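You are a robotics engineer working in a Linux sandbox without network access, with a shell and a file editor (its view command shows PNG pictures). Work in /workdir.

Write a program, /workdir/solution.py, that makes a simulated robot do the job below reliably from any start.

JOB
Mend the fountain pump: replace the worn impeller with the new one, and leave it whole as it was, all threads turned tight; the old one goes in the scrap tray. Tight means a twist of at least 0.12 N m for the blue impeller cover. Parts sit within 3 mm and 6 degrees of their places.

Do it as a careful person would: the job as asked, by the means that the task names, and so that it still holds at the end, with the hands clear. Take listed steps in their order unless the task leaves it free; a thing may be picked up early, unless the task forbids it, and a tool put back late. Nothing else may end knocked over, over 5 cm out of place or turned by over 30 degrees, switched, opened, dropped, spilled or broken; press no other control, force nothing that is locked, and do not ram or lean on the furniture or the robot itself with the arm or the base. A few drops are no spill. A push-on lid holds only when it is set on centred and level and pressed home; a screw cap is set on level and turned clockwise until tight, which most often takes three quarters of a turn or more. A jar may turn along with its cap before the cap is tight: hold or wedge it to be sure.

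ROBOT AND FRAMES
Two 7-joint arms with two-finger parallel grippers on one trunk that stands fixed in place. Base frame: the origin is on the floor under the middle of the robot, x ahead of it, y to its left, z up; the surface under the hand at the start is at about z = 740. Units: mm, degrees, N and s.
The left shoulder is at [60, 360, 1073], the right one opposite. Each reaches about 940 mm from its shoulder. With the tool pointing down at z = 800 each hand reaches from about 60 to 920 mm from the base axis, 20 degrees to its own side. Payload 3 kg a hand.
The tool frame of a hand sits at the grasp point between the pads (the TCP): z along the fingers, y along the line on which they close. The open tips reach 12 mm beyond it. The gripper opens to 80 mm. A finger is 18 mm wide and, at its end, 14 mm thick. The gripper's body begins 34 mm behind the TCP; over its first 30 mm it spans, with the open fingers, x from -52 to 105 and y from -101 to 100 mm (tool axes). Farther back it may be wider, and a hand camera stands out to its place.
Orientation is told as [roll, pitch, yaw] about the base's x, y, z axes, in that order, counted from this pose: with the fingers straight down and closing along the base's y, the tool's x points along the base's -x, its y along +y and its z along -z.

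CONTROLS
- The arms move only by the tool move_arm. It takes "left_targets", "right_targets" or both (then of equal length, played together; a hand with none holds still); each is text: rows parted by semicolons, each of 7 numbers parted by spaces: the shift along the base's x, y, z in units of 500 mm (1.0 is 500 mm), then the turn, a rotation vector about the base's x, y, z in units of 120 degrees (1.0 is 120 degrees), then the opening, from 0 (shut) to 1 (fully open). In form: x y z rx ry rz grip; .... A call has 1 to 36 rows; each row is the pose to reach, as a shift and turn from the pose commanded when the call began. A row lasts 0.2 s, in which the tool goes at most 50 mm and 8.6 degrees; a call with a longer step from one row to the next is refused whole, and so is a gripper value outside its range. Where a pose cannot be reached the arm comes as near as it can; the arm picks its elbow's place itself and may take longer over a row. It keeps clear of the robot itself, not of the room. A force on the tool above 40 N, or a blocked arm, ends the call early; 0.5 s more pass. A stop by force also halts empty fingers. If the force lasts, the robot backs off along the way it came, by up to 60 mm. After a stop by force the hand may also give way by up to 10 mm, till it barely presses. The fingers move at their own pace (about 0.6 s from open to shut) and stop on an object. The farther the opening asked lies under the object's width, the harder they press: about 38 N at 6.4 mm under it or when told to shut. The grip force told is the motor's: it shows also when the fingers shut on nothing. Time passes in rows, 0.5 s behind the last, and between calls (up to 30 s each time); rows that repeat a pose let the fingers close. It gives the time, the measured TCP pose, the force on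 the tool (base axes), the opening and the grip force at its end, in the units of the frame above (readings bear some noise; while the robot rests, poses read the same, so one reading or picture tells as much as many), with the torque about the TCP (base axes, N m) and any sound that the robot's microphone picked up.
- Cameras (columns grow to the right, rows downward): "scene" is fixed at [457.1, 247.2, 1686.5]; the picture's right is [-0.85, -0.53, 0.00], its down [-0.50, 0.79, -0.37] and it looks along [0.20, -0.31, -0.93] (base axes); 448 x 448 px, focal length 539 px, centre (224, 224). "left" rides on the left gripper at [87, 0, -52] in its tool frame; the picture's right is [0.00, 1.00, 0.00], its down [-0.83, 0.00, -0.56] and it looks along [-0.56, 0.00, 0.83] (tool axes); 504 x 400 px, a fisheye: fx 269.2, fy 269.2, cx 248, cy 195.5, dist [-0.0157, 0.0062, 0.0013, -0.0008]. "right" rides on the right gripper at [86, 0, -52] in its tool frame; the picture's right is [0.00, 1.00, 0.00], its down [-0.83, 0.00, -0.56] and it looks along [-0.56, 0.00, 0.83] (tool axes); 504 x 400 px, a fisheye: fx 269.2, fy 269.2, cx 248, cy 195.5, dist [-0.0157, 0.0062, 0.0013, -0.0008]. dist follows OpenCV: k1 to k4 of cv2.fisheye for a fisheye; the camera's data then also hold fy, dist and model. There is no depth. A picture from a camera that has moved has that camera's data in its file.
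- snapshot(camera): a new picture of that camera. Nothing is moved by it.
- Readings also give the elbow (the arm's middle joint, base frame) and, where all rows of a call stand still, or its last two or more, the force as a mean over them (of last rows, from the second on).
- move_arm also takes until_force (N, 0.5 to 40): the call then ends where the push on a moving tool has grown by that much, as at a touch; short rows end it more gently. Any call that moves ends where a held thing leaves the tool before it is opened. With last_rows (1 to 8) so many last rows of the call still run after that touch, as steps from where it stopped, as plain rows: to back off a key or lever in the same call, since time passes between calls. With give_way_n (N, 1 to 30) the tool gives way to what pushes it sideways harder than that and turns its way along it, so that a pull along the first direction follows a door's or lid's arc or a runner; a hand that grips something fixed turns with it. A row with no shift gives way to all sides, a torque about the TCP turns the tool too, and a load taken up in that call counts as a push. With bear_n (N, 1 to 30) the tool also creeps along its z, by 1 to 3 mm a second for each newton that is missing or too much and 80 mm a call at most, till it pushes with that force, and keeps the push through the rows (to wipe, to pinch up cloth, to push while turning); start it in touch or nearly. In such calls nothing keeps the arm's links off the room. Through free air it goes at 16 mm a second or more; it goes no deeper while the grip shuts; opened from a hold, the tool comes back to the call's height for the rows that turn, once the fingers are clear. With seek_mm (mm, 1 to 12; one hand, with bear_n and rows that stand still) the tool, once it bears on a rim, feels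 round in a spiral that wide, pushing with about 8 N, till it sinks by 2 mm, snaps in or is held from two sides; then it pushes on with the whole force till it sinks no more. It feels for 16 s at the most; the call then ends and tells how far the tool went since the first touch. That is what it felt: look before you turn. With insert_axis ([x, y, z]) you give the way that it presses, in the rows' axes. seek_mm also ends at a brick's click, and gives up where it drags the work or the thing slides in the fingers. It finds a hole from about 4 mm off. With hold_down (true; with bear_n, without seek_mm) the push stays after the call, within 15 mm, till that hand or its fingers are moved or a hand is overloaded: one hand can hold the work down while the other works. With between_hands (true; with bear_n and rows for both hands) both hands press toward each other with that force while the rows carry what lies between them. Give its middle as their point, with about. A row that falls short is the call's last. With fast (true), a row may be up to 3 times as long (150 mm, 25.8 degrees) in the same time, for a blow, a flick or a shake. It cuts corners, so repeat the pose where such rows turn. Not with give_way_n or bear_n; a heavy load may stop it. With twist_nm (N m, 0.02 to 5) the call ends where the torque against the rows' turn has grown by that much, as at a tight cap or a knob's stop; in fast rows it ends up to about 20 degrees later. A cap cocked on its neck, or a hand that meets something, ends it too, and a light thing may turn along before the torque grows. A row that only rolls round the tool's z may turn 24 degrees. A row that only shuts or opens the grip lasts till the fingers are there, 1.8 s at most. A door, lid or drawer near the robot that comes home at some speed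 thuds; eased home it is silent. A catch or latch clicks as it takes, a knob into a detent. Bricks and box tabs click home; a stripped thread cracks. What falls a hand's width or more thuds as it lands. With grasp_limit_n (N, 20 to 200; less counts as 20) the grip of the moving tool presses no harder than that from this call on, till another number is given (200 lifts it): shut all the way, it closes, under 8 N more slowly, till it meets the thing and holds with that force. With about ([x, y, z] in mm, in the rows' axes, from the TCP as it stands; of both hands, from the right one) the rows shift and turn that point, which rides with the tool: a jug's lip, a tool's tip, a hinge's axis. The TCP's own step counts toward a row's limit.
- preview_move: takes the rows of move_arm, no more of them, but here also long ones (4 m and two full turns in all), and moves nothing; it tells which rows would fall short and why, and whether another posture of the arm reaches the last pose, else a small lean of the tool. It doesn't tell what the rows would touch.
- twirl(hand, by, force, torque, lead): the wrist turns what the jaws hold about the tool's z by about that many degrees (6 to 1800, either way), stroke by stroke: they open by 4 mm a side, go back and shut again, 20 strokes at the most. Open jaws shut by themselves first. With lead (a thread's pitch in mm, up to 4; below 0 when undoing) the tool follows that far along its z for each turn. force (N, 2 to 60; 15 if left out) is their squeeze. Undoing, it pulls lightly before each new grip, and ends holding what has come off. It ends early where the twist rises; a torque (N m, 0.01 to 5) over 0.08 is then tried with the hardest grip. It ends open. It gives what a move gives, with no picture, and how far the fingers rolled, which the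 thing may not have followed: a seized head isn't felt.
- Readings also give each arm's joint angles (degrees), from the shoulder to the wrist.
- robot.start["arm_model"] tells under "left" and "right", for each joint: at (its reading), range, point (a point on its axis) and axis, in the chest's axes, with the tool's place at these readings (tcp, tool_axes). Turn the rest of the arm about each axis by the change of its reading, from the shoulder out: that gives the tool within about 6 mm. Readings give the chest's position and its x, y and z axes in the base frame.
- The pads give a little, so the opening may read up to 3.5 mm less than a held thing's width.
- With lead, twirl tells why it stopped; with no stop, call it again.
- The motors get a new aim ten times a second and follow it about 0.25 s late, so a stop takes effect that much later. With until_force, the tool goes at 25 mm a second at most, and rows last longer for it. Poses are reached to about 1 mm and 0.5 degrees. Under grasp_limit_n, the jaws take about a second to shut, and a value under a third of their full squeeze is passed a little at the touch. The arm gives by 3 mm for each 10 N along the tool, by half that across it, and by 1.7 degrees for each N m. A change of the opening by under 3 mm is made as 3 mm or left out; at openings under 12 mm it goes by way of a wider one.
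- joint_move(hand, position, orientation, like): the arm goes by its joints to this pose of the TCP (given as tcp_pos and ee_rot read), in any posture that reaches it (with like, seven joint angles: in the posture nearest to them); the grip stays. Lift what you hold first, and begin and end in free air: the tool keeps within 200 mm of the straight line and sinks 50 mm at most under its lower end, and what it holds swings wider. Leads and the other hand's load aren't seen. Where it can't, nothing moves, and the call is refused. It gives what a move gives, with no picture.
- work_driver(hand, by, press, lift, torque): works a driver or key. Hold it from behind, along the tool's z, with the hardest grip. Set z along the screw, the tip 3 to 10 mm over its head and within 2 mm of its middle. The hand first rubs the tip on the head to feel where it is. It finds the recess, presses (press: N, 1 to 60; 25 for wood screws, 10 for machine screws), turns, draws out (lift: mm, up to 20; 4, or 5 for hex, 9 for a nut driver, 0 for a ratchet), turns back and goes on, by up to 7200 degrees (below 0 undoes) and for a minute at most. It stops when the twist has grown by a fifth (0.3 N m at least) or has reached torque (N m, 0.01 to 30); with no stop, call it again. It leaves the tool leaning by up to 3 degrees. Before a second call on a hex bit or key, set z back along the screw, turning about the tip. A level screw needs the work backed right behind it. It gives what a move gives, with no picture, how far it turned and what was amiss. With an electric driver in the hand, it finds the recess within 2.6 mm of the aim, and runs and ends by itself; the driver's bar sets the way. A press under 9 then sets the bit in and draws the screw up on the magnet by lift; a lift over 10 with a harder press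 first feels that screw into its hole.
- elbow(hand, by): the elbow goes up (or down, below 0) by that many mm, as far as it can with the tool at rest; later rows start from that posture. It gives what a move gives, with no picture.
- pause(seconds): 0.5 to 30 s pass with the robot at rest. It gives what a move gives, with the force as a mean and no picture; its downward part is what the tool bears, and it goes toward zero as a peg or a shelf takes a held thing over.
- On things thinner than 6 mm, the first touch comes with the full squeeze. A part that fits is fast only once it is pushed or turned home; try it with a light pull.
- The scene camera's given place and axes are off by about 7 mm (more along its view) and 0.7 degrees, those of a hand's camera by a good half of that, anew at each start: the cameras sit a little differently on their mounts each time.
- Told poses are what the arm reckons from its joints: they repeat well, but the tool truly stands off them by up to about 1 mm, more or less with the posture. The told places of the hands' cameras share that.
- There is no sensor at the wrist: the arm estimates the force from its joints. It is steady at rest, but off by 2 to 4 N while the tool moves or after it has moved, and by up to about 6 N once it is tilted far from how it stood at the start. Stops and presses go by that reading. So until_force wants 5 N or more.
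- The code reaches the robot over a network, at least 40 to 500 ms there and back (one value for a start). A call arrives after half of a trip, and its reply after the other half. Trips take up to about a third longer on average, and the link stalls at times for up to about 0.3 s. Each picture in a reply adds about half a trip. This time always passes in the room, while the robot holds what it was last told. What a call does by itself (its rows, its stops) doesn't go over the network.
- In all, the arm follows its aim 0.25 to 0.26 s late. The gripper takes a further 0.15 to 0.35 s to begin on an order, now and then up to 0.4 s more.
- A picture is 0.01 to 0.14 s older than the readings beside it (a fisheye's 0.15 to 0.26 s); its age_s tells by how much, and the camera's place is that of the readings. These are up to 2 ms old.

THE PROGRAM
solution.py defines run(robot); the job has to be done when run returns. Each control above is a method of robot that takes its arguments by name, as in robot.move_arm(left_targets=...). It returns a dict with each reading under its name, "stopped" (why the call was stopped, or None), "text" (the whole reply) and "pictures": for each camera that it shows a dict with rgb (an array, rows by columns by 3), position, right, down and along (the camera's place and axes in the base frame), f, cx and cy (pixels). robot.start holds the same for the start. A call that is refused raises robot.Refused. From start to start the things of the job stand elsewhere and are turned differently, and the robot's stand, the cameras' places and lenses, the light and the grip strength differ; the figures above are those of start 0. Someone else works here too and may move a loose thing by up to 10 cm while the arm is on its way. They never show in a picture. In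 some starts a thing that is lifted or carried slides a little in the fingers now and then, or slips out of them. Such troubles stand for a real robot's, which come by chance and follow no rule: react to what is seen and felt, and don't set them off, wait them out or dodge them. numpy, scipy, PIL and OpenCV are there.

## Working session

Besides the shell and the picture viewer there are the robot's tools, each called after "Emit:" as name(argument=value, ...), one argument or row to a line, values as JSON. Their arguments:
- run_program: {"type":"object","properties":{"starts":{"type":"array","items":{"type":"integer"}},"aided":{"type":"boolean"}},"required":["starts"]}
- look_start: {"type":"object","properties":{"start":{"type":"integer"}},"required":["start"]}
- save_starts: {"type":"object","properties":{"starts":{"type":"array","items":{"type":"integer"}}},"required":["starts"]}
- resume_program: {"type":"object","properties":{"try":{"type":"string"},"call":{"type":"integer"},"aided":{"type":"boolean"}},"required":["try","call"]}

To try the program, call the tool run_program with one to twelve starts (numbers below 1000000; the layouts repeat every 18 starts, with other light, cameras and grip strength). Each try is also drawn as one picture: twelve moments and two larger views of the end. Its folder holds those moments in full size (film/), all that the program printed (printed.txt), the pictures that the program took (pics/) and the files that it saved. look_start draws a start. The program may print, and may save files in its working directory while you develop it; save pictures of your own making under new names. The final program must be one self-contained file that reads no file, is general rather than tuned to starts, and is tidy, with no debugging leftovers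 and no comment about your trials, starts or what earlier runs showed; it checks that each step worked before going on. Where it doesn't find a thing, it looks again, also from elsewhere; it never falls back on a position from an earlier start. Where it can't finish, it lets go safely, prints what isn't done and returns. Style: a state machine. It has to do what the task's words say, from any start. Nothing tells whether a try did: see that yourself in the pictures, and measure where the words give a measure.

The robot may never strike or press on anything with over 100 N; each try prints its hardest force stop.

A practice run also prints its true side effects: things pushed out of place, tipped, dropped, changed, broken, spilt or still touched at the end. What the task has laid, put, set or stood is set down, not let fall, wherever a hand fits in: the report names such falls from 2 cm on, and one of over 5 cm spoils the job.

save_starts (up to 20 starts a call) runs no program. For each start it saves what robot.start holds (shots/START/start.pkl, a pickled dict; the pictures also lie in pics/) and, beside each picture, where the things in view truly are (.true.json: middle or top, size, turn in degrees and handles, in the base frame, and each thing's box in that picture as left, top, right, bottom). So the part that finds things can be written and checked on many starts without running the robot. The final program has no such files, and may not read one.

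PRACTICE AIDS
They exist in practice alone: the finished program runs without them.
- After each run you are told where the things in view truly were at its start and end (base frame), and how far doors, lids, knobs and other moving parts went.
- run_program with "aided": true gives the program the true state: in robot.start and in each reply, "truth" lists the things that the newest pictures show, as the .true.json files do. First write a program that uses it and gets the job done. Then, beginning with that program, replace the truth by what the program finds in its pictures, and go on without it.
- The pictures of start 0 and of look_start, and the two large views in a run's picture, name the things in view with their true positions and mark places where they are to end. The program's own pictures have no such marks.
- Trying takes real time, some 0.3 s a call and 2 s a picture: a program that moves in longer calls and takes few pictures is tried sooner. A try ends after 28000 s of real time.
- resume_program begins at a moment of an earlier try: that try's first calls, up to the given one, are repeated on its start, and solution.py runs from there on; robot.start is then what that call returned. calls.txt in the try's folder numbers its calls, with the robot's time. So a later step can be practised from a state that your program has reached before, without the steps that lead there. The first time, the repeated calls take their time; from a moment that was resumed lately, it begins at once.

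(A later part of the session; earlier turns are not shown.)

```bash
cd /workdir && cat src/5_hands.py
```

```text
# ---------------------------------------------------------------- handling

LOOK = 65               # how far over a grasp the hand stops to look
CARRY = 14              # how high a thing is carried over the bench
CLEARANCE = {'cage': 108, 'cover': 108, 'worn impeller': 91, 'new impeller': 91}    # and over the pump
VANTAGES = ((560, 130, 0, -15), (700, 260, -25, 0), (450, 200, 0, 20),     # x, y, yaw and tilt of the left hand
            (620, -20, -60, 0), (520, 60, -150, 0), (560, 300, 60, 0))


class Grasp(NamedTuple):
    name: str
    arm: Arm
    pose: Pose


def spots_near(wish, radius, spacing=25):
    """Places on the bench, the nearest first."""
    offsets = np.arange(-(radius // spacing), radius // spacing + 1) * spacing
    spots = [np.array([wish[0] + dx, wish[1] + dy, BENCH]) for dx, dy in product(offsets, offsets)]
    return sorted((spot for spot in spots if spot[0] > 385 and abs(spot[1]) < 450 and apart(spot, wish) <= radius),
                  key=lambda spot: apart(spot, wish))


def gripped(body, pose):
    """A thing as the closing jaws leave it: one that lies aslant to them is turned to lie along them."""
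    turn = turned((pose.yaw - body.yaw + 90) % 180 - 90 if body.leans else 0)
    return Body(body.shape, pose.point + turn @ (body.origin - pose.point), turn @ body.axes)


def upright_tilt(load):
    """The tilt of a hand at which its load stands upright."""
    return wrapped(180 - np.degrees(np.arctan2(load.axes[0, 2], load.axes[2, 2])))


def placing(load, spot, yaw, tilt=None):
    """The pose of a hand that rests its load on this point; upright, unless the hand's tilt is given."""
    pose = Pose(np.zeros(3), yaw, upright_tilt(load) if tilt is None else tilt)
    body = load.carried_by(pose)
    return pose._replace(point=spot - (*body.origin[:2], body.lowest))


def placing_tilts(part, load):
    """The tilts at which a hand can set its load down, each with a cost that grows the less upright it ends."""
    for rest in sorted({*part.rests, *(-tilt for tilt in part.rests)} - {-180}, key=abs):
        exact = wrapped(upright_tilt(load) + rest)
        for short in (0, 5, 10) if part.is_cup else (0,):
            tilt = exact - short * np.sign(exact)
            if -45 < tilt < 83 and hand_at(placing(load, BENCH * UP, 0, tilt), 80).lowest > BENCH + 3:
                yield tilt, 3 * abs(rest) + 5 * short + abs(tilt)
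                break


class Hands:
    """Looking for things, picking them up, carrying them and setting them down."""

    def __init__(self, robot):
        self.arms = self.left, self.right = Arm(robot, 'left'), Arm(robot, 'right')
        self.bench = Bench(self.arms)
        self.things = self.bench.things
        self.pump_is_held = False
        self.vantages = deque(VANTAGES)

    # Moving empty hands

    def travel(self, arm, goal):
        """Take an empty hand up, over and down to a pose in free air."""
        self.make_way_for(arm)
        start = arm.pose.at_least(TRAVEL)
        route = self.bench.route(arm, start, goal.at_least(TRAVEL))
        if not route:
            raise Setback(f'there is no free way for the {arm.side} hand')
        arm.follow([start, *route, goal])

    def idle_hands(self):
        """The hands that will make way."""
        return ['left'] if self.pump_is_held else ['left', 'right']

    def make_way_for(self, arm):
        if arm is self.right:
            self.release_pump()
            self.withdraw(self.left)
        elif not self.pump_is_held:
            self.withdraw(self.right)

    def withdraw(self, arm):
        """Take an empty hand out of the way."""
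        arm.follow([arm.pose.at_least(TRAVEL)])
        with suppress(Setback):
            arm.follow(self.bench.route(arm, arm.pose, arm.rest) or [arm.rest])
        arm.unwind()

    def release_pump(self):
        if self.pump_is_held:
            self.pump_is_held = False
            self.right.open(80)
            self.right.go(self.right.pose.raised(LOOK))

    # Looking

    def calibrate(self, arm):
        """Find how the camera sits on its mount, from the fingers seen against bare wood."""
        for y in (280, 360, 200):
            arm.go(Pose(np.array([440.0, y * arm.sign, TRAVEL + 60]), 0.0, 35.0))
            view = arm.look()
            sight, fingers = Sight(view, 'grey or dark'), view.fingers
            match = best(fit([sight], lambda error: fingers._replace(origin=fingers.to_world(-error)), guess, 8)
                         for guess in product((-6, 6), (0,), (-6, 6)))
            if match.quality > GOOD:
                arm.mount_error = arm.mount_error + match.values
                return
        raise Setback(f'the {arm.side} camera does not show its fingers clearly')

    def outlooks(self):
        """Hands and poses to look from: first round the place where a thing was lost, then all over the bench."""
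        if self.bench.lost_at is not None:
            centre = np.array([*self.bench.lost_at[:2], BENCH + 200])
            for yaw in (-50, -130, 50, 130):
                pose = Pose(centre - turned(yaw) @ (30, 0, 0), yaw, 5.0)
                yield from [(arm, pose) for arm in self.arms if arm.within_reach(pose)][:1]
        for x, y, yaw, tilt in list(self.vantages):
            self.vantages.rotate(-1)
            for arm in self.arms:
                yield arm, Pose(np.array([x, y * arm.sign, BENCH + 290]), yaw * arm.sign, tilt)

    def look_at(self, arm, name):
        """Look at a thing from close by. Tells whether it rests as it was believed to."""
        before = self.things[name]
        if not self.bench.update([arm.look()], name):
            raise Setback(f'the {name} is no longer in its place')
        after = self.things[name]
        telling = 0 if name == 'pump' else 2
        return apart(after.middle, before.middle) < 15 and after.axes[:, telling] @ before.axes[:, telling] > 0.975

    def confirm(self, arm, name):
        if not self.look_at(arm, name):
            raise Setback(f'the {name} does not rest where or how it was believed to')

    # Picking up

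    def opening_for(self, name):
        return min(80, self.bench.part(name).width + 34)

    def grasp_at(self, name, yaw, tilt):
        """The pose that grips a thing on its axis, the fingertips equally far down its side at any slant."""
        body, part = self.things[name], self.bench.part(name)
        if part.is_cup and body.tilt > 135:
            body = body.reversed()
        along = min(1.0, abs(turned(yaw, tilt)[:, 2] @ body.axes[:, 2]))
        tips = 12 * along + 9 * np.sqrt(1 - along ** 2)
        return Pose(body.to_world((part.grip - 12 + tips) * UP), yaw, tilt)

    def bearings(self, name, straight):
        """The yaws and tilts at which the jaws can take a thing, each with a cost."""
        body = self.things[name]
        if body.tilt < 8:
            return product(range(-210, 211, 15), (0,) if straight else range(-30, 31, 10), (0,))
        tilts = () if straight else range(-25, 61, 5)
        if not body.leans:
            return product(range(-210, 211, 15), tilts, (0,))
        return [(body.yaw + half_turns + aslant, tilt, 2 * abs(aslant))
                for half_turns, aslant, tilt in product(range(-360, 361, 180), (0, -15, 15, -30, 30), tilts)]

    def grasp_options(self, name, arms, straight, destination):
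        """The grasps in reach, also at the destination if there is one. Those that leave it upright cost least."""
        body, part = self.things[name], self.bench.part(name)
        for yaw, tilt, cost in self.bearings(name, straight):
            ends = [self.grasp_at(name, yaw, tilt)]
            load = gripped(body, ends[0]).seen_from(ends[0])
            if destination:
                ends.append(placing(load, destination.origin, yaw + wrapped(destination.yaw - body.yaw)))
            reaching = [arm for arm in arms if all(arm.within_reach(end) for end in ends)]
            placing_costs = [placing_cost for _, placing_cost in placing_tilts(part, load)] if reaching else []
            for arm in reaching if placing_costs else ():
                awkward = abs(ends[-1].yaw + 60 * (arm is self.left)) / 15
                yield cost + abs(tilt) + min(placing_costs) + awkward + 25 * arms.index(arm), arm, ends, load

    def grasp_room(self, arm, name, ends, load, ignoring):
        """The least gap round a hand that comes down on a thing, and later lets go of it."""
        opening = self.opening_for(name)
        room = 2 * Body(hand_shape(round(opening)), np.zeros(3), np.eye(3)).gap(load)
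        for height, end in product((0, 25, LOOK), ends):
            if room > 0:
                room = min(room, self.bench.room(arm, end.raised(height), opening, [name, *ignoring]))
        return room

    def choose_grasp(self, name, arms, straight=False, destination=None, ignoring=()):
        """The best way for one of these arms to grip a thing, or None."""
        ranked = []
        for cost, arm, ends, load in sorted(self.grasp_options(name, arms, straight, destination), key=itemgetter(0)):
            if len(ranked) > 11 and cost > ranked[11][0]:
                break
            room = self.grasp_room(arm, name, ends, load, [*ignoring, *self.idle_hands()])
            if room > 2:
                ranked = sorted(ranked + [(cost + 3 * max(0, 16 - room), arm, ends)], key=itemgetter(0))
        for _, arm, ends in ranked:
            self.make_way_for(arm)
            if arm.can_follow(arm.pose.at_least(TRAVEL), ends[0].at_least(TRAVEL), *ends):
                return Grasp(name, arm, ends[0])
        return None

    def any_grasp(self, name, **options):
        """The best grasp of either hand; if need be, both first let go and start afresh from their rest."""
        if grasp := self.choose_grasp(name, self.arms, **options):
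            return grasp
        self.release_pump()
        for arm in self.arms:
            self.withdraw(arm)
        return self.choose_grasp(name, self.arms, **options)

    def pick(self, grasp):
        """Grip a loose thing, looking at it on the way down, and lift it."""
        name, arm, pose = grasp
        arm.opening = self.opening_for(name)
        self.travel(arm, pose.raised(LOOK))
        for height in (22, 0):
            if not self.bench.is_aloft(name):
                self.confirm(arm, name)
            pose = self.grasp_at(name, pose.yaw, pose.tilt)
            arm.follow([pose.at_height(arm.pose.point[2])], step=5)
            if not arm.feel_to(pose.raised(height), force=8, step=4):
                self.bench.forget(name)
                raise Setback(f'the fingers met something on the way to the {name}')
        body = gripped(self.things[name], pose)
        self.bench.forget(name)
        if not arm.shut(self.bench.part(name).width):
            raise Setback(f'the fingers missed the {name}')
        centring = arm.axes[:, 1] * (arm.axes[:, 1] @ (arm.point - pose.point))
        arm.take_load(name, body._replace(origin=body.origin + centring))
        arm.go(arm.pose.raised(CARRY), step=8)

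    # Carrying and setting down

    def confirm_load(self, arm):
        """Look whether the load still sits between the fingers as it was gripped."""
        load, view = arm.load_at(), arm.look()
        across = np.cross(load.middle - view.eye, arm.axes[:, 1])
        across /= np.linalg.norm(across)
        sights = self.bench.sights([view], arm.held)
        match = best(fit(sights, lambda shift: load._replace(origin=load.origin + across * shift), [guess], [5])
                     for guess in (0, -7, 7))
        if match.in_view > 0.2 and (abs(match.values[0]) > 3.5 or match.agreement < 0.33):
            raise Setback(f'the {arm.held} has slid in the fingers')

    def leave_pump(self, arm):
        """Take a part up off the pump and out past its end."""
        over = arm.pose.raised(max(0, BENCH + CLEARANCE[arm.held] - arm.load_at().lowest))
        arm.follow([over], step=12)
        beside = self.things['pump'].to_world(np.array([-90, 0, over.point[2] - BENCH]))
        arm.go(over._replace(point=beside), step=25)

    def carry(self, arm, goal):
        """Take the load low over the bench to its goal: round what is in the way, or else over it."""
        for lift in (CARRY, 50, 80, 115):
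            ends = [pose.raised(BENCH + lift - arm.load_at(pose).lowest) for pose in (arm.pose, goal)]
            if abs(goal.tilt - arm.pose.tilt) > 12:
                ends = [pose.at_least(BENCH + 75) for pose in ends]
            route = self.bench.route(arm, *ends)
            if route and self.bench.room(arm, ends[0]) > min(1, self.bench.room(arm, arm.pose) - 1):
                wary = {'until_force': 10} if arm.held == 'pump' else {}
                arm.follow([ends[0], *route], step=25, turn=7, **wary)
                return
        raise Setback(f'there is no free way for the {arm.held}')

    def set_down(self, arm, goal):
        """Lower the load till it bears, let go, lift the hand off it and see where it rests."""
        name, part = arm.held, self.bench.part(arm.held)
        if arm.point[2] > goal.point[2] + 30:
            arm.go(goal.raised(25))
        arm.feel_to(goal.raised(-5))
        self.things[name] = part.settled(arm.load_at())
        arm.open(part.width + 22)
        arm.go(arm.pose.raised(LOOK), step=20)
        self.look_at(arm, name)

    def free_place(self, arm, wish, yaw=None, clear_of=None):
        """A pose near the wished place that sets the load down as upright as may be, with room to grip it again."""
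        part = self.bench.part(arm.held)
        yaws = sorted(range(-180, 181, 30), key=lambda other: abs(other - (arm.pose.yaw if yaw is None else yaw)))
        for (tilt, _), least in product(sorted(placing_tilts(part, arm.load), key=itemgetter(1)), (28, 8)):
            refusals = 0
            for spot, bearing in product(spots_near(wish, 200), yaws):
                goal = placing(arm.load, spot, bearing, tilt)
                load = arm.load_at(goal)
                regrips = [Pose(goal.point + 12 * UP, bearing, slant) for slant in (-25, 50) if load.tilt > 45]
                if (all(arm.within_reach(pose) for pose in (goal, *regrips))
                        and not (clear_of and load.gap(clear_of) < 25)
                        and all(self.bench.room(arm, pose, 80, load=load) > least for pose in (goal, *regrips))):
                    if arm.can_follow(goal.raised(30), goal):
                        return goal
                    refusals += 1
                    if refusals > 30:
                        break
        raise Setback(f'there is no place to put the {arm.held}')

    def park(self, arm, wish, clear_of=None):
        if 'pump' in self.things and arm.load_at().is_over(self.things['pump'], 12):
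            self.leave_pump(arm)
        goal = self.free_place(arm, wish, clear_of=clear_of)
        self.carry(arm, goal)
        self.set_down(arm, goal)
        if abs(goal.tilt) > 12:
            self.withdraw(arm)
```

```bash
cd /workdir && cat src/6_job.py
```

```text
# ---------------------------------------------------------------- work on the pump

WORK_PLACE = 480, 40    # where both hands get at the pump best
WORK_YAW = -90.0        # there the nozzle points at the right hand
PARKING = {'cage': (-70, 235), 'cover': (-60, 120), 'worn impeller': (110, 100), 'new impeller': (45, 190)}
STROKE = 46             # how far to either side the left wrist may roll beside the right hand
THREAD = 4.5            # how far the cover's thread runs
STROKE_LEAD = 3 * 2 * STROKE / 360
TIGHTENING_TWIST = 0.45  # the 0.12 N m asked for, and room for the noise of the arm's torque reading


def holding_pose(pump):
    """The right hand reaches in low from the nozzle's end and grips the pump's sides."""
    return Pose(pump.to_world(np.array([58.0, 0.0, 41.0])), pump.yaw, 71.0)


class Fitter(Hands):
    """The steps that the states of the job share."""

    def __init__(self, robot):
        super().__init__(robot)
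        self.home = None        # where the pump stood
        self.stand = None       # where it is worked on

    # Placing the pump

    def pump_stands_at(self, place, play=12):
        pump = self.things['pump']
        return apart(pump.origin, place.origin) < play and abs(wrapped(place.yaw - pump.yaw)) < 8

    def shift_pump(self, destination):
        """Carry the pump by its top to a place."""
        grasp = self.any_grasp('pump', destination=destination)
        if not grasp:
            self.bench.forget('pump')
            raise Setback('no hand can take the pump to its place')
        self.pick(grasp)
        arm, pump = grasp.arm, self.bench.part('pump').settled(grasp.arm.load_at())
        self.home = self.home or pump
        goal = placing(arm.load, destination.origin, arm.pose.yaw + wrapped(destination.yaw - pump.yaw))
        self.carry(arm, goal)
        self.set_down(arm, goal)
        if not self.pump_stands_at(destination):
            raise Setback('the pump did not arrive')

    def free_stands(self):
        """Places where the pump can stand, and be held, with room around it; the best first."""
        for spot in spots_near(WORK_PLACE, 150):
            pump = resting(self.bench.part('pump').shape, *spot[:2], WORK_YAW)
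            if self.bench.room(self.right, holding_pose(pump), 80, ['pump', 'left'], pump) > 20:
                yield pump

    def hold_pump(self):
        """See to it that the right hand holds the pump's body at its stand."""
        arm = self.right
        if not self.pump_is_held:
            self.clear_parts_from(hand_at(holding_pose(self.things['pump']), 80))
            arm.opening = 80
            self.travel(arm, holding_pose(self.things['pump']).raised(LOOK))
            self.confirm(arm, 'pump')
            hold = holding_pose(self.things['pump'])
            arm.follow([hold.raised(LOOK)], step=5)
            if not arm.feel_to(hold, force=9, step=4) or not arm.shut(58):
                raise Setback('the right hand missed the pump')
            self.pump_is_held = True
        if not self.pump_stands_at(self.stand, 25):
            self.slide_pump()

    def slides_freely(self, stand):
        """Whether the held pump can be slid straight to a stand."""
        pump = self.things['pump'].seen_from(holding_pose(self.things['pump']))
        steps = holding_pose(self.things['pump']).steps_to(holding_pose(stand), 14, 7)
        return all(self.bench.room(self.right, pose, 58, ['pump', 'left'], pump.carried_by(pose)) > 1 for pose in steps)

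    def slide_pump(self):
        """The right hand slides the pump over the bench to its stand."""
        arm, pump = self.right, self.things['pump'].seen_from(self.right)
        if not self.slides_freely(self.stand):
            self.stand = next(filter(self.slides_freely, self.free_stands()), self.things['pump'])
        self.withdraw(self.left)
        stopped = arm.move(holding_pose(self.stand).at_height(arm.pose.point[2]), step=8, turn=4, until_force=15)
        self.things['pump'] = self.bench.part('pump').settled(pump.carried_by(arm))
        if stopped:
            raise Setback('the pump does not slide')

    # Placing the parts

    def parking(self, name):
        return self.things['pump'].origin[:2] + PARKING[name]

    def move_part(self, name, clear_of=None):
        """Take a part, however it lies, to its parking place. Tells whether a hand could get at it."""
        grasp = self.any_grasp(name)
        if grasp:
            self.pick(grasp)
            self.park(grasp.arm, self.parking(name), clear_of)
        return bool(grasp)

    def clear_parts_from(self, hand, but=None):
        """Move the parts aside that are in this hand's way. Tells whether one was moved."""
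        in_the_way = [name for name in self.bench.loose_parts() if name != but and self.things[name].gap(hand) < 4]
        return any([self.move_part(name, hand) for name in in_the_way])

    def make_room(self, name):
        """Move aside what keeps the hands from a part: other parts, or the pump."""
        grasp = self.choose_grasp(name, self.arms, ignoring=['pump', *self.bench.loose_parts()])
        if grasp:
            hand = hand_at(grasp.pose, self.opening_for(name))
            if self.clear_parts_from(hand, but=name):
                return
            stands = (stand for stand in self.free_stands() if stand.gap(hand) > 20 and self.slides_freely(stand))
            if self.things['pump'].gap(hand) < 4 and (stand := next(stands, None)):
                self.stand = stand
                self.hold_pump()
                return
        self.bench.forget(name)
        raise Setback(f'no hand can get at the {name}')

    def straight_grasp(self, name, arm):
        """A grasp of a part straight from above; the part is first set upright within reach if it isn't."""
        for _ in range(8):
            if arm is self.left:
                self.hold_pump()
            if grasp := self.choose_grasp(name, [arm], straight=True):
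                return grasp
            if not self.move_part(name):
                self.make_room(name)
        raise Setback(f'the {name} is still not upright within reach')

    # Taking off and putting on

    def inspect(self):
        """Hold the pump and look at it from two sides. Tells how far the part on top is over its seat."""
        self.hold_pump()
        arm, pump, top = self.left, self.things['pump'], self.bench.top
        arm.opening = 80
        views = []
        for side in (40, -40):
            self.travel(arm, Pose(pump.origin + (TRAVEL - BENCH) * UP, WORK_YAW + side))
            views.append(arm.look())
        foot = self.bench.seen_on_pump(views, top)
        if foot is None:
            self.bench.restack(self.bench.stack[:-1])
            self.bench.lost_at = pump.origin
            raise Setback(f'the {top or "empty well"} is not seen on top of the pump')
        self.things['pump'] = pump._replace(origin=np.array([*foot[:2], BENCH]))
        return foot[2] - BENCH

    def on_pump(self, name, yaw=WORK_YAW):
        """The grasp of a part that is home in the pump."""
        return Pose(self.things['pump'].origin + (PARTS[name].seat + PARTS[name].grip) * UP, yaw)

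    def grip_on_pump(self, name, height, yaw=WORK_YAW):
        arm, grasp = self.left, self.on_pump(name, yaw).raised(max(0.0, height))
        arm.opening = min(80, PARTS[name].width + 22)
        arm.follow([grasp.at_height(arm.pose.point[2]), grasp.raised(30)])
        if not arm.feel_to(grasp, force=8, step=4) or not arm.shut(PARTS[name].width):
            raise Setback(f'the fingers missed the {name}')

    def regrip_cover(self, height, yaw):
        """Open the fingers, roll back, and grip the cover again."""
        arm = self.left
        arm.open(58)
        arm.go(self.on_pump('cover', yaw).raised(height))
        if not arm.shut(PARTS['cover'].width):
            raise Setback('the fingers missed the cover')

    def take_away(self, name):
        """The part in the left hand has come free: lift it off the pump and stand it on the bench."""
        arm = self.left
        arm.take_load(name, Body(PARTS[name].shape, arm.point - PARTS[name].grip * UP, turned(arm.pose.yaw)))
        self.bench.restack(self.bench.stack[:-1])
        self.park(arm, self.parking(name))

    def bring_to_pump(self, name):
        """Fetch a part with the left hand and hold it over the pump's axis."""
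        arm = self.left
        grasp = self.straight_grasp(name, arm)
        self.inspect()
        self.pick(grasp)
        pump = self.things['pump']
        if apart(arm.point, pump.origin) > 150:
            self.carry(arm, self.free_place(arm, pump.origin[:2] + (20, 105), WORK_YAW))
        as_it_was = wrapped(arm.pose.yaw - arm.load_at().yaw) if name == 'cage' else 0
        above = placing(arm.load, pump.origin + CLEARANCE[name] * UP, WORK_YAW + np.clip(as_it_was, -STROKE, STROKE))
        arm.go(arm.pose.at_height(above.point[2]), step=25)
        self.confirm_load(arm)
        arm.go(above, step=25, still=1)
        arm.adopt_measured_pose()
        arm.go(above, still=1)

    def insert(self, name, play):
        """Lower the part in the left hand to within this play of its seat, feeling for the way in if it catches."""
        arm = self.left
        seated = placing(arm.load, self.things['pump'].origin + seat_of(name), arm.pose.yaw)
        if arm.feel_to(seated.raised(play + 2)):
            arm.feel_to(seated.raised(-3), step=1)
        else:
            arm.move(still=1, bear_n=8, seek_mm=6, insert_axis=[0, 0, -1])
        if arm.point[2] > seated.point[2] + play + 2:
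            raise Setback(f'the {name} does not go in')
        arm.held = arm.load = None
        self.bench.restack(self.bench.stack + [name])

    def let_go(self):
        """The left hand leaves the part on top of the pump."""
        arm = self.left
        arm.open(PARTS[self.bench.top].width + 22)
        arm.go(arm.pose.raised(LOOK), step=20)


# ---------------------------------------------------------------- the state machine

OVER_RIM = 52           # how high the worn impeller is carried into the tray
MOST_SETBACKS = 12      # in one state
MOST_SWEEPS = 3         # of the whole bench in vain


class Job(Fitter):
    """The states of the repair. Each checks its own work, and what is then known tells which comes next."""

    def __init__(self, robot):
        super().__init__(robot)
        self.upset = False
        self.calibrated = False
        self.checked = False

    def next_state(self):
        bench = self.bench
        if self.upset:
            return self.free_hands
        if not self.calibrated:
            return self.calibrate_cameras
        if bench.missing():
            return self.search
        if not self.stand:
            return self.bring_pump
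        if self.strays():
            return self.rescue_stray
        if 'worn impeller' in bench.stack:
            return {'cage': self.take_off_cage, 'cover': self.take_off_cover}.get(bench.top, self.take_out_worn)
        if not bench.stack:
            return self.put_in_new
        if 'cover' not in bench.stack:
            return self.put_on_cover
        if bench.top == 'cover':
            return self.put_on_cage if 'cover' in bench.fast else self.tighten_cover
        if 'cage' not in bench.fast:
            return self.take_off_cage
        if not bench.is_in_tray('worn impeller'):
            return self.scrap_worn
        if not self.pump_stands_at(self.home):
            return self.return_pump
        return None if self.checked else self.check_tray

    def strays(self):
        """The parts that have come to lie on the pump, or to lean on something."""
        bench = self.bench
        return [name for name in bench.loose_parts() if bench.is_aloft(name) and not bench.is_in_tray(name)]

    def left_undone(self):
        bench = self.bench
        at_home = not self.home or 'pump' in self.things and self.pump_stands_at(self.home)
        steps = {'fitting the new impeller': 'new impeller' in bench.stack,
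                 'screwing the cover on tight': 'cover' in bench.fast,
                 'snapping the cage on': 'cage' in bench.fast,
                 'scrapping the worn impeller': bench.is_in_tray('worn impeller'),
                 'putting the pump back': at_home,
                 'the last look': self.checked}
        return [step for step, done in steps.items() if not done]

    # Getting ready

    def calibrate_cameras(self):
        for arm in self.arms:
            self.calibrate(arm)
        self.calibrated = True

    def search(self):
        """Look from one place after another till all things are found. A falling part may have hit its neighbours."""
        bench, views = self.bench, []
        neighbours = [name for name in bench.loose_parts()
                      if bench.lost_at is not None and apart(self.things[name].middle, bench.lost_at) < 130]
        for arm, pose in self.outlooks():
            if bench.room(arm, pose, 80, self.idle_hands()) > 10:
                arm.opening = 80
                self.travel(arm, pose)
                views.append(arm.look())
                if len(views) > 1:
                    bench.take_stock(views[-2:], bench.missing() + neighbours)
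                    neighbours = []
                if not bench.missing():
                    return
        raise Setback('cannot find the ' + ', '.join(bench.missing()))

    def bring_pump(self):
        stand = next(self.free_stands(), None)
        if not stand:
            raise Setback('there is no room to work on the pump')
        if not self.pump_stands_at(stand):
            self.shift_pump(stand)
        self.stand, self.home = stand, self.home or self.things['pump']

    # Taking the pump apart

    def take_off_cage(self):
        arm = self.left
        self.grip_on_pump('cage', self.inspect())
        for _ in range(16):
            arm.move(arm.pose.raised(2), step=1)
            if arm.point[2] > self.on_pump('cage').point[2] + 6 and arm.force[2] > -6:
                break
        else:
            raise Setback('the cage does not come off')
        self.take_away('cage')

    def take_off_cover(self):
        arm = self.left
        if self.pump_is_held:
            self.right.open(66)     # pulling the cage off has tipped the pump a little: let it settle on its feet
            self.right.shut(58)
        height = max(0.0, self.inspect())
        self.grip_on_pump('cover', height, WORK_YAW - STROKE)
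        self.bench.fast.discard('cover')
        for _ in range(14):
            height = min(THREAD, height + STROKE_LEAD)
            arm.move(self.on_pump('cover', WORK_YAW + STROKE).raised(height), turn=16)
            if height > THREAD - 0.3 and arm.feel_to(arm.pose.raised(14), force=7):
                break
            self.regrip_cover(height, WORK_YAW - STROKE)
        else:
            raise Setback('the cover does not come off')
        self.take_away('cover')

    def take_out_worn(self):
        self.grip_on_pump('worn impeller', self.inspect())
        self.take_away('worn impeller')

    # Putting it together

    def put_in_new(self):
        self.bring_to_pump('new impeller')
        self.insert('new impeller', 2)
        self.let_go()
        if (height := self.inspect()) > 3:
            self.grip_on_pump('new impeller', height)
            self.take_away('new impeller')
            raise Setback('the new impeller stood too high')

    def put_on_cover(self):
        self.bring_to_pump('cover')
        self.insert('cover', THREAD + 2)
        self.let_go()

    def tighten_cover(self):
        """Screw the cover on stroke by stroke, till two fresh strokes running end at once on the twist."""
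        arm, stalls = self.left, 0
        height = np.clip(self.inspect(), 0, THREAD)
        self.grip_on_pump('cover', height, WORK_YAW + STROKE)
        for _ in range(16):
            height = max(0.0, height - STROKE_LEAD)
            stroke_end = self.on_pump('cover', WORK_YAW - STROKE).raised(height)
            stopped = arm.move(stroke_end, turn=5, twist_nm=TIGHTENING_TWIST)
            stalls = stalls + 1 if stopped and arm.pose.yaw > WORK_YAW + STROKE - 30 else 0
            if stalls == 2:
                break
            self.regrip_cover(height, WORK_YAW + STROKE)
        self.let_go()
        if stalls < 2 or self.inspect() > 2:
            self.take_off_cover()
            raise Setback('the cover did not screw down')
        self.bench.fast.add('cover')

    def put_on_cage(self):
        arm = self.left
        self.bring_to_pump('cage')
        arm.heard('snap')
        self.insert('cage', 4)
        for force in (15, 23, 31):
            if 'snap' not in arm.sounds:
                arm.move(still=7, bear_n=force)
        snapped = arm.heard('snap')
        self.let_go()
        if not snapped or self.inspect() > 2.5:
            raise Setback('the cage does not snap on')
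        self.bench.fast.add('cage')

    # Clearing up

    def scrap_worn(self):
        name, arm = 'worn impeller', self.right
        self.release_pump()
        self.pick(self.straight_grasp(name, arm))
        self.carry(arm, self.free_place(arm, self.things['tray'].origin[:2] + (-110, 0), 0))
        arm.go(arm.pose.raised(OVER_RIM - CARRY), step=25)
        self.confirm_load(arm)
        for _ in range(3):
            goal = placing(arm.load, self.things['tray'].origin + 4 * UP, arm.pose.yaw)
            arm.go(goal.at_height(arm.pose.point[2]), step=25)
            if self.look_at(arm, 'tray'):
                self.set_down(arm, goal)
                break
        if not self.bench.is_in_tray(name):
            raise Setback('the worn impeller is not in the tray')

    def return_pump(self):
        self.shift_pump(self.home)

    def check_tray(self):
        arm = self.right
        arm.opening = 80
        self.travel(arm, Pose(self.things['tray'].origin + (-30, 0, TRAVEL - BENCH), 0.0))
        for name in ('tray', 'worn impeller'):
            self.look_at(arm, name)
        self.checked = self.bench.is_in_tray('worn impeller')

    # After a setback

    def free_hands(self):
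        """Put down what is still held, and lift the hands off the work."""
        for arm in self.arms:
            if arm.held == 'pump':
                self.set_down(arm, placing(arm.load, arm.load_at().origin * (1, 1, 0) + BENCH * UP, arm.pose.yaw))
            elif arm.held:
                self.park(arm, arm.point)
            elif arm.side in self.idle_hands():
                if arm.width < 4:
                    self.bench.lost_at = arm.point
                elif arm.opening == 0:
                    arm.open(arm.width + 22)
                arm.follow([arm.pose.at_least(TRAVEL)], step=20)
                arm.opening = 80
                self.withdraw(arm)
        self.upset = False

    def rescue_stray(self):
        name = self.strays()[0]
        if not self.move_part(name):
            self.make_room(name)
            self.bench.forget(name)

    def stand_back(self):
        """Let go of all, resting what is held on whatever is under it, and take the hands clear."""
        self.pump_is_held = False
        for arm in self.arms:
            with suppress(Setback, arm.robot.Refused):
                if arm.held:
                    arm.feel_to(arm.pose.raised(BENCH - 5 - arm.load_at().lowest))
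            with suppress(Setback, arm.robot.Refused):
                arm.open(80 if arm.width > 30 else 46)
                self.withdraw(arm)


def run(robot):
    """Go from state to state till the job is done, or one state has failed too often."""
    job, setbacks = Job(robot), Counter()
    while state := job.next_state():
        if setbacks[state] == (MOST_SWEEPS if state == job.search else MOST_SETBACKS):
            break
        try:
            state()
        except (Setback, robot.Refused) as trouble:
            print(f'{state.__name__}: {trouble}')
            setbacks[state] += 1
            job.upset = True
    job.stand_back()
    print('Not done: ' + ', '.join(job.left_undone()) if state else 'The pump is mended.')
```

```bash
cd /workdir && cat src/4_bench.py src/debug.py
```

```text
# ---------------------------------------------------------------- what is on the bench

GOOD = 0.45             # least quality of a match that is believed
HOLLOW = 0.7            # the open end of cage or cover is darker inside than this share of its rim
THINGS = 'leaflet', 'pump', 'tray', 'cover', 'cage', 'worn impeller', 'new impeller'
CAGE_TOP = Shape(cylinder(29, 38, 42), faint=[cylinder(29, 0, 39)])
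STEM = Shape(cylinder(6.3, 52, 66), faint=[cylinder(15, 34, 46), cylinder(6.3, 44, 54)])
SEATED_MARKS = {        # what shows of each part when it is outermost on the pump; None is the empty well
    'cage': (CAGE_TOP, 'pale'),
    'cover': (PARTS['cover'].shape, 'blue'),
    'worn impeller': (STEM, 'ochre'),
    'new impeller': (STEM, 'pale'),
    None: (Shape(cylinder(16.7, 71.9, 72)), 'black'),
}
ALOFT_MARKS = {         # what shows of each part when it lies on the pump or leans on something
    'cage': (CAGE_TOP, 'pale'),
    'cover': (PARTS['cover'].shape, 'blue'),
    'worn impeller': (PARTS['worn impeller'].shape, 'ochre'),
    'new impeller': (Shape(*ROTOR, faint=[MAGNET]), 'pale'),
}


def seat_of(name):
    return (PARTS[name].seat if name else 0) * UP


class Bench:
    """Where things are, how they are found, and what room they leave."""

    def __init__(self, arms):
        self.arms = arms
        self.things = {}                                    # the bodies that stand or lie about, by name
        self.stack = ['worn impeller', 'cover', 'cage']     # the parts on the pump, innermost first
        self.fast = {'cover', 'cage'}                       # those that are turned tight or snapped on
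        self.lost_at = None                                 # where something last went astray

    @property
    def top(self):
        return self.stack[-1] if self.stack else None

    def part(self, name):
        return pump_part(self.top) if name == 'pump' else PARTS[name]

    def restack(self, stack):
        self.stack = stack
        self.fast &= set(stack)
        self.things['pump'] = self.things['pump']._replace(shape=self.part('pump').shape)

    def forget(self, name):
        if name in self.things:
            self.lost_at = self.things.pop(name).middle

    def missing(self):
        known = [*self.things, *self.stack, *(arm.held for arm in self.arms)]
        return [name for name in THINGS if name not in known]

    def loose_parts(self):
        return [name for name in self.things if name in ALOFT_MARKS]

    def is_aloft(self, name):
        """Whether a thing lies on another or leans on it."""
        body = self.things[name]
        return body.lowest > BENCH + 9 or abs(body.tilt - self.part(name).settled(body).tilt) > 10

    def is_in_tray(self, name):
        return name in self.things and 'tray' in self.things and self.things[name].is_over(self.things['tray'], -9)

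    # Finding things

    def sights(self, views, name, colour=None):
        """The views, with all else covered that may show this colour."""
        colour = colour or self.part(name).colour
        others = {other: body for other, body in self.things.items() if other != name}
        if colour == 'pale':
            others.pop('pump', None)
        if colour in ('grey', 'grey or dark', 'pale'):
            alike, hands = list(others.values()), [arm.hand() for arm in self.arms]
        else:
            alike, hands = [body for other, body in others.items() if other == 'leaflet'], []
        return [Sight(view, colour, [view.fingers, *alike, *(h for h in hands if apart(h.origin, view.eye) > 110)])
                for view in views]

    def track(self, views, name):
        """Fit a thing where it is believed to rest."""
        body = self.part(name).settled(self.things[name])
        colours = ('blue', 'grey') if name == 'cover' else (None,)     # in deep shade blue looks grey
        is_round = name in ALOFT_MARKS and not body.leans              # then its outline tells no turn
        return best(fit(self.sights(views, name, colour), lambda values: resting(body.shape, *values, body.tilt),
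                        (*body.origin[:2], body.yaw), (20, 20, 0.1 if is_round else 20)) for colour in colours)

    def could_be(self, name, body):
        """Whether there is room for a thing in this place: on the bench, and not inside the pump."""
        pump = self.things.get('pump') if name != 'pump' else None
        inside = pump and body.middle[2] < BENCH + 50 and body.gap(pump) < -7
        return body.origin[0] < 1000 and abs(body.origin[1]) < 490 and not inside

    def detect(self, views, name, scope):
        """The best fit of a thing on the bench, in any way that it can rest, within scope of where it was."""
        part, sights = self.part(name), self.sights(views, name)
        large = name == 'leaflet'
        scales = (60, 30, 15, 5, 2) if large else (10, 5, 2, 1)
        spots = [spot for sight in sights for spot in sight.patches(part.shape, anywhere=large)]
        doubt = 0.15 if self.lost_at is None else 0.05      # that it lies on its side
        matches = []
        for spot, tilt in product(filter(scope, spots), part.rests[:2]):
            for yaw in range(0, 360, 60) if tilt or name in ('pump', 'tray') else (0,):
                start = spot - turned(yaw, tilt) @ part.shape.middle * (not large)
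                match = fit(sights, lambda values: resting(part.shape, *values, tilt),
                            (*start[:2], yaw), (100, 100, 200), scales)
                if self.could_be(name, match.body):
                    matches.append(match._replace(agreement=match.agreement - doubt * (tilt > 0)))
        return best(matches)

    def detect_aloft(self, views, name, scope):
        """The best fit of a part at any height and in any attitude, wherever two views agree on a patch."""
        shape, colour = ALOFT_MARKS[name]
        sights, centre = self.sights(views, name, colour), np.vstack(shape.clear_pieces).mean(axis=0)

        def place(values):
            axes = turned(*values[3:])
            return Body(shape, values[:3] - axes @ centre, axes)

        crossings = [crossing(views, spots) for spots in product(*(sight.patches(shape) for sight in sights))]
        seeds = [point for point, miss in crossings if miss < 14 and 0 < point[2] - BENCH < 135]
        matches = []
        for seed, yaw, tilt in product(filter(scope, seeds), range(0, 360, 90), (20, 75)):
            match = fit(sights, place, (*seed, yaw, tilt), (30, 30, 30, 100, 60))
            body = match.body._replace(shape=PARTS[name].shape)
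            if self.could_be(name, body):
                matches.append(match._replace(body=body, agreement=match.agreement - 0.12))
        return best(matches)

    def update(self, views, name):
        """Find a thing in these views, or forget where it is."""
        match = self.track(views, name) if name in self.things else best([])
        searches = [self.detect]

        def scope(spot):
            """A thing that is still seen may only have toppled; one that isn't may have been moved."""
            radius = 50 if match.agreement > GOOD - 0.05 else 140
            return name not in self.things or apart(spot, self.things[name].middle) < radius

        if name in ALOFT_MARKS and len(views) == 2 and self.lost_at is not None:
            searches.append(self.detect_aloft)
        for search in searches:
            if match.quality < GOOD + 0.15:
                found = search(views, name, scope)
                if found.quality > max(GOOD, match.quality + 0.1 * (name in self.things)):
                    match = found
        if match.agreement < GOOD - 0.1:
            self.forget(name)
            return False
        self.things[name] = self.right_way_round(views, match.body) if self.part(name).is_cup else match.body
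        return True

    @staticmethod
    def right_way_round(views, body):
        """Cage and cover have the same outline either way up: the open end, dark inside, is the foot."""
        for view, top in product(views[::-1], (True, False)):
            shading = Sight(view, 'grey', [view.fingers]).shading(body, 2 * body.shape.middle[2] * top)
            if shading is not None:
                return body.reversed() if (shading < HOLLOW) == top else body
        return body

    def is_seated(self, name, body):
        """Whether this body of a part is about where it belongs on the pump."""
        off = body.origin - self.things['pump'].origin - seat_of(name)
        return apart(off, (0, 0)) < 10 and abs(off[2]) < 9 and body.tilt < 12

    def seen_on_pump(self, views, name):
        """Where the pump's foot would be if this part were home on top of it; None if it isn't there."""
        shape, colour = SEATED_MARKS[name]
        match = fit(self.sights(views, 'pump', colour), lambda foot: Body(shape, foot + seat_of(name), np.eye(3)),
                    self.things['pump'].origin, (8, 8, 4))
        return match.values if match.quality > 0.58 and self.is_seated(name, match.body) else None

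    def take_stock(self, views, names):
        """Look for these things afresh. A part may have fallen back into its place on the pump."""
        for name in names:
            if name not in SEATED_MARKS or 'pump' not in self.things or self.lost_at is None:
                self.update(views, name)
            elif ((name not in self.things and self.seen_on_pump(views, name) is not None)
                  or (self.update(views, name) and self.is_seated(name, self.things[name]))):
                self.things.pop(name, None)
                self.restack(self.stack + [name])

    # Room to move

    def room(self, arm, pose, opening=None, ignoring=(), load=None):
        """The least gap that a hand and its load leave at a pose; below zero they collide."""
        hand = hand_at(pose, opening or arm.width)
        if hand.lowest < BENCH + 2:
            return -1.0
        movers = [hand] + ([load] if load else [arm.load_at(pose)] if arm.load else [])
        others = [body for name, body in self.things.items() if name not in ignoring]
        others += [other.hand() for other in self.arms if other is not arm and other.side not in ignoring]
        return min((mover.gap(other) for mover in movers for other in others), default=40.0)

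    def route(self, arm, start, goal):
        """Poses that lead from start to goal with room to spare, or None."""
        margin = max(1.0, min(14.0, self.room(arm, start) - 2, self.room(arm, goal) - 2))

        def clear(a, b):
            steps = a.steps_to(b, 14, 7)
            return all(self.room(arm, pose) > margin for pose in steps[::4] + steps)

        if clear(start, goal):
            return [goal]
        height = max(start.point[2], goal.point[2])
        spots = sorted((np.array([x, y, height]) for x in range(360, 820, 45) for y in range(-400, 460, 45)),
                       key=lambda spot: apart(start.point, spot) + apart(spot, goal.point))
        for spot, share in product(spots[:110], (0.5, 0.0, 1.0)):
            via = Pose(spot, *(a + (b - a) * share for a, b in zip(start[1:], goal[1:])))
            if arm.within_reach(via) and self.room(arm, via) > margin and clear(start, via) and clear(via, goal):
                return [via, goal]
        return None


# ================= development harness (not part of the final program)
import pickle as _pk, traceback as _tb, sys as _sys
np.set_printoptions(precision=1, suppress=True, linewidth=200)
_N = {'pump': 'fountain pump', 'cage': 'grey strainer cage', 'cover': 'blue impeller cover', 'tray': 'scrap tray'}
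_LOG = []
class _Spy:
    def __init__(s, robot):
        s.r = robot; s.start = robot.start; s.Refused = robot.Refused; s.truth = {}; s.t = 0; s.n = 0; s.fresh = {}
        s.note(robot.start)
    def note(s, r):
        tr = r.get('truth') or []
        if isinstance(tr, dict): tr = tr.get('things', [])
        s.fresh = {t['name']: t for t in tr if 'centre' in t}; s.truth.update(s.fresh); s.t = r.get('t', s.t)
    def __getattr__(s, k):
        def call(**kw):
            r = getattr(s.r, k)(**kw); s.note(r); s.n += k != 'preview_move'
            if k in ('move_arm', 'joint_move'): s.last = r
            if k in ('joint_move', 'elbow'): print(f'  {k}', kw['hand'], np.round(r[kw['hand'] + '_joint angles']), r['stopped'])
            h = 'right' if 'right_targets' in kw else 'left'
            if k == 'move_arm':
                rows = kw[h + '_targets'].split(';'); o = {a: b for a, b in kw.items() if 'targets' not in a}
                heard = [l for l in r['text'].split('\n') if l.startswith('heard') or 'first touch' in l]
                print(f"   .{s.n} t{s.t:.0f} {h[0]} {len(rows)}r {r[h+'_tcp_pos']} {r[h+'_ee_rot']} w{r[h+'_grip_width']} F{r.get(h+'_mean force', r[h+'_contact_force'])} T{r[h+'_torque'][2]} {' '.join(f'{a}={b}' for a, b in o.items())} {(r['stopped'] or '').split('): ')[-1][:46]} {heard or ''}")
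            if k == 'preview_move' and 'short' in r['text']: print('   .0 preview', r['text'][:130])
            return r
        return call
def _err(name, body):
    t = _SPY.truth.get(_N.get(name, name))
    if t is None or body is None: return 'no truth'
    mid = {'pump': np.array([22.5, 0, 44.]), 'leaflet': np.array([96.5, 0, 133.])}.get(name, body.shape.middle)
    e = body.to_world(mid) - t['centre']
    dy = f" yaw {wrapped(body.yaw - t['yaw']):.0f}" if name == 'pump' else ''
    return f"err {e}{dy} tilt {body.tilt:.0f}/{t['tilt']} true {t['centre']}" + ('' if t['name'] in _SPY.fresh else ' STALE')
_look = Arm.look
def _look2(s):
    v = _look(s); v.id = len(_LOG)
    _LOG.append(dict(side=s.side, picture={k: x for k, x in v.picture.items() if k != 'rgb'}, png=cv2.imencode('.png', v.picture['rgb'])[1], point=s.point, axes=s.axes, width=s.width, mount=s.mount_error, truth=dict(_SPY.truth), fresh=list(_SPY.fresh),
                     held=s.held, load=s.load and (s.load.origin, s.load.axes), stack=list(_JOB.bench.stack), things={n: (b.origin, b.axes) for n, b in _JOB.things.items()},
                     hands=[(a.side, a.point, a.axes, a.width) for a in _JOB.bench.arms], caller=_sys._getframe(1).f_code.co_name, lost_at=_JOB.bench.lost_at, n=_SPY.n))
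    return v
Arm.look = _look2
_fit = fit; _last = []
def fit(*a, **k):
    m = _fit(*a, **k); _last.append(m); return m
_update = Bench.update
def _update2(s, views, name):
    _last.clear(); _SH.clear(); ok = _update(s, views, name)
    print(f"  see {name} v{[v.id for v in views]} q{_last[0].quality if _last else 0:.2f}/{best(_last).quality:.2f} n{len(_last)} {'' if ok else 'NOT FOUND'}", _err(name, s.things.get(name) or best(_last).body), *_SH)
    return ok
Bench.update = _update2
_SH = []; _shading = Sight.shading
def _shading2(s, body, height):
    r = _shading(s, body, height)
    if r is not None: _SH.append(f'shade{height:.0f}={r:.2f}')
    return r
Sight.shading = _shading2
_slide = Hands.confirm_load
def _slide2(s, arm):
    _last.clear()
    try: _slide(s, arm)
    finally: m = best(_last); print(f"  load {arm.held} v{len(_LOG)-1} a{m.agreement:.2f} s{m.in_view:.2f} d{m.values} model", _err(arm.held, arm.load_at()))
Hands.confirm_load = _slide2
_top = Bench.seen_on_pump
def _top2(s, views, name):
    r = _top(s, views, name)
    print('  top', name, [v.id for v in views], f'q{_last[-1].quality:.2f}', _last[-1].values, r is not None, 'true', (_SPY.fresh.get(_N.get(name, name)) or {}).get('centre'))
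    return r
Bench.seen_on_pump = _top2
_next = Job.next_state
def _next2(s):
    st = _next(s); print('==', st and st.__name__); return st
Job.next_state = _next2
_wd = Hands.withdraw
def _wd2(s, arm):
    n = _SPY.n; _wd(s, arm)
    if _SPY.n > n: print('   .0 rest', arm.side, np.array(_SPY.last[arm.side + '_joint angles']).round())
Hands.withdraw = _wd2
_pick = Hands.pick
def _pick2(s, g):
    print(f'  pick {g.name} {g.arm.side} {g.pose.point} yaw {g.pose.yaw:.0f} tilt {g.pose.tilt:.0f} body yaw {s.things[g.name].yaw:.0f} tilt {s.things[g.name].tilt:.0f}'); return _pick(s, g)
Hands.pick = _pick2
_set = Hands.set_down
def _set2(s, arm, g):
    print(f'  put {arm.held} {g.point} yaw {g.yaw:.0f} tilt {g.tilt:.0f}'); return _set(s, arm, g)
Hands.set_down = _set2
_DROPS = 0; _PH = 0.3; _PL = 0.1; _WHO = ('cage', 'cover', 'worn impeller', 'new impeller')
_move = Arm.move
def _move2(s, goal=None, step=45, turn=8, still=0, **o):
    global _DROPS
    if _DROPS and s.held in _WHO and goal and not o and apart(goal.point, s.pose.point) > 40:
        if _RNG.random() < (_PH if s.load_at().lowest > BENCH + 60 else _PL):
            _DROPS -= 1; f = _RNG.random() ** 1.5
            if apart(goal.point, _JOB.things['pump'].origin) < 10: f = 1 - f
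            name, s.held = s.held, None
            _move(s, Pose(*(a + (b - a) * f for a, b in zip(s.pose, goal))), step, turn)
            s.open(s.width + 12); s.shut(0)
            raise Setback(f'the {name} slipped (TEST DROP)')
    return _move(s, goal, step, turn, still, **o)
Arm.move = _move2
_init = Hands.__init__
def _init2(s, robot):
    global _JOB
    _init(s, robot); _JOB = s
Hands.__init__ = _init2
_run = run
_print = print; _TXT = []; _SUM = []
def print(*a):
    line = ' '.join(str(x) for x in a).replace('.0,', ',').replace('.0]', ']').replace(', ', ' '); _TXT.append(line)
    if not line.startswith((' ', '==')): _SUM.append(f'@{_SPY.n} {line}')
def run(robot):
    global _SPY, _RNG
    _SPY = _Spy(robot); _RNG = np.random.default_rng(int(robot.start['pictures']['left']['rgb'].sum()))
    try: _run(_SPY)
    except Setback as e: print('SETBACK', e)
    except Exception: print('CRASH', _tb.format_exc()[-700:])
    _pk.dump(_LOG, open('views.pkl', 'wb'))
    print('  mounts', _JOB.left.mount_error, _JOB.right.mount_error)
    open('log.txt', 'w').write('\n'.join(_TXT) + '\n')
    _print('\n'.join(_SUM)[-1100:])
```

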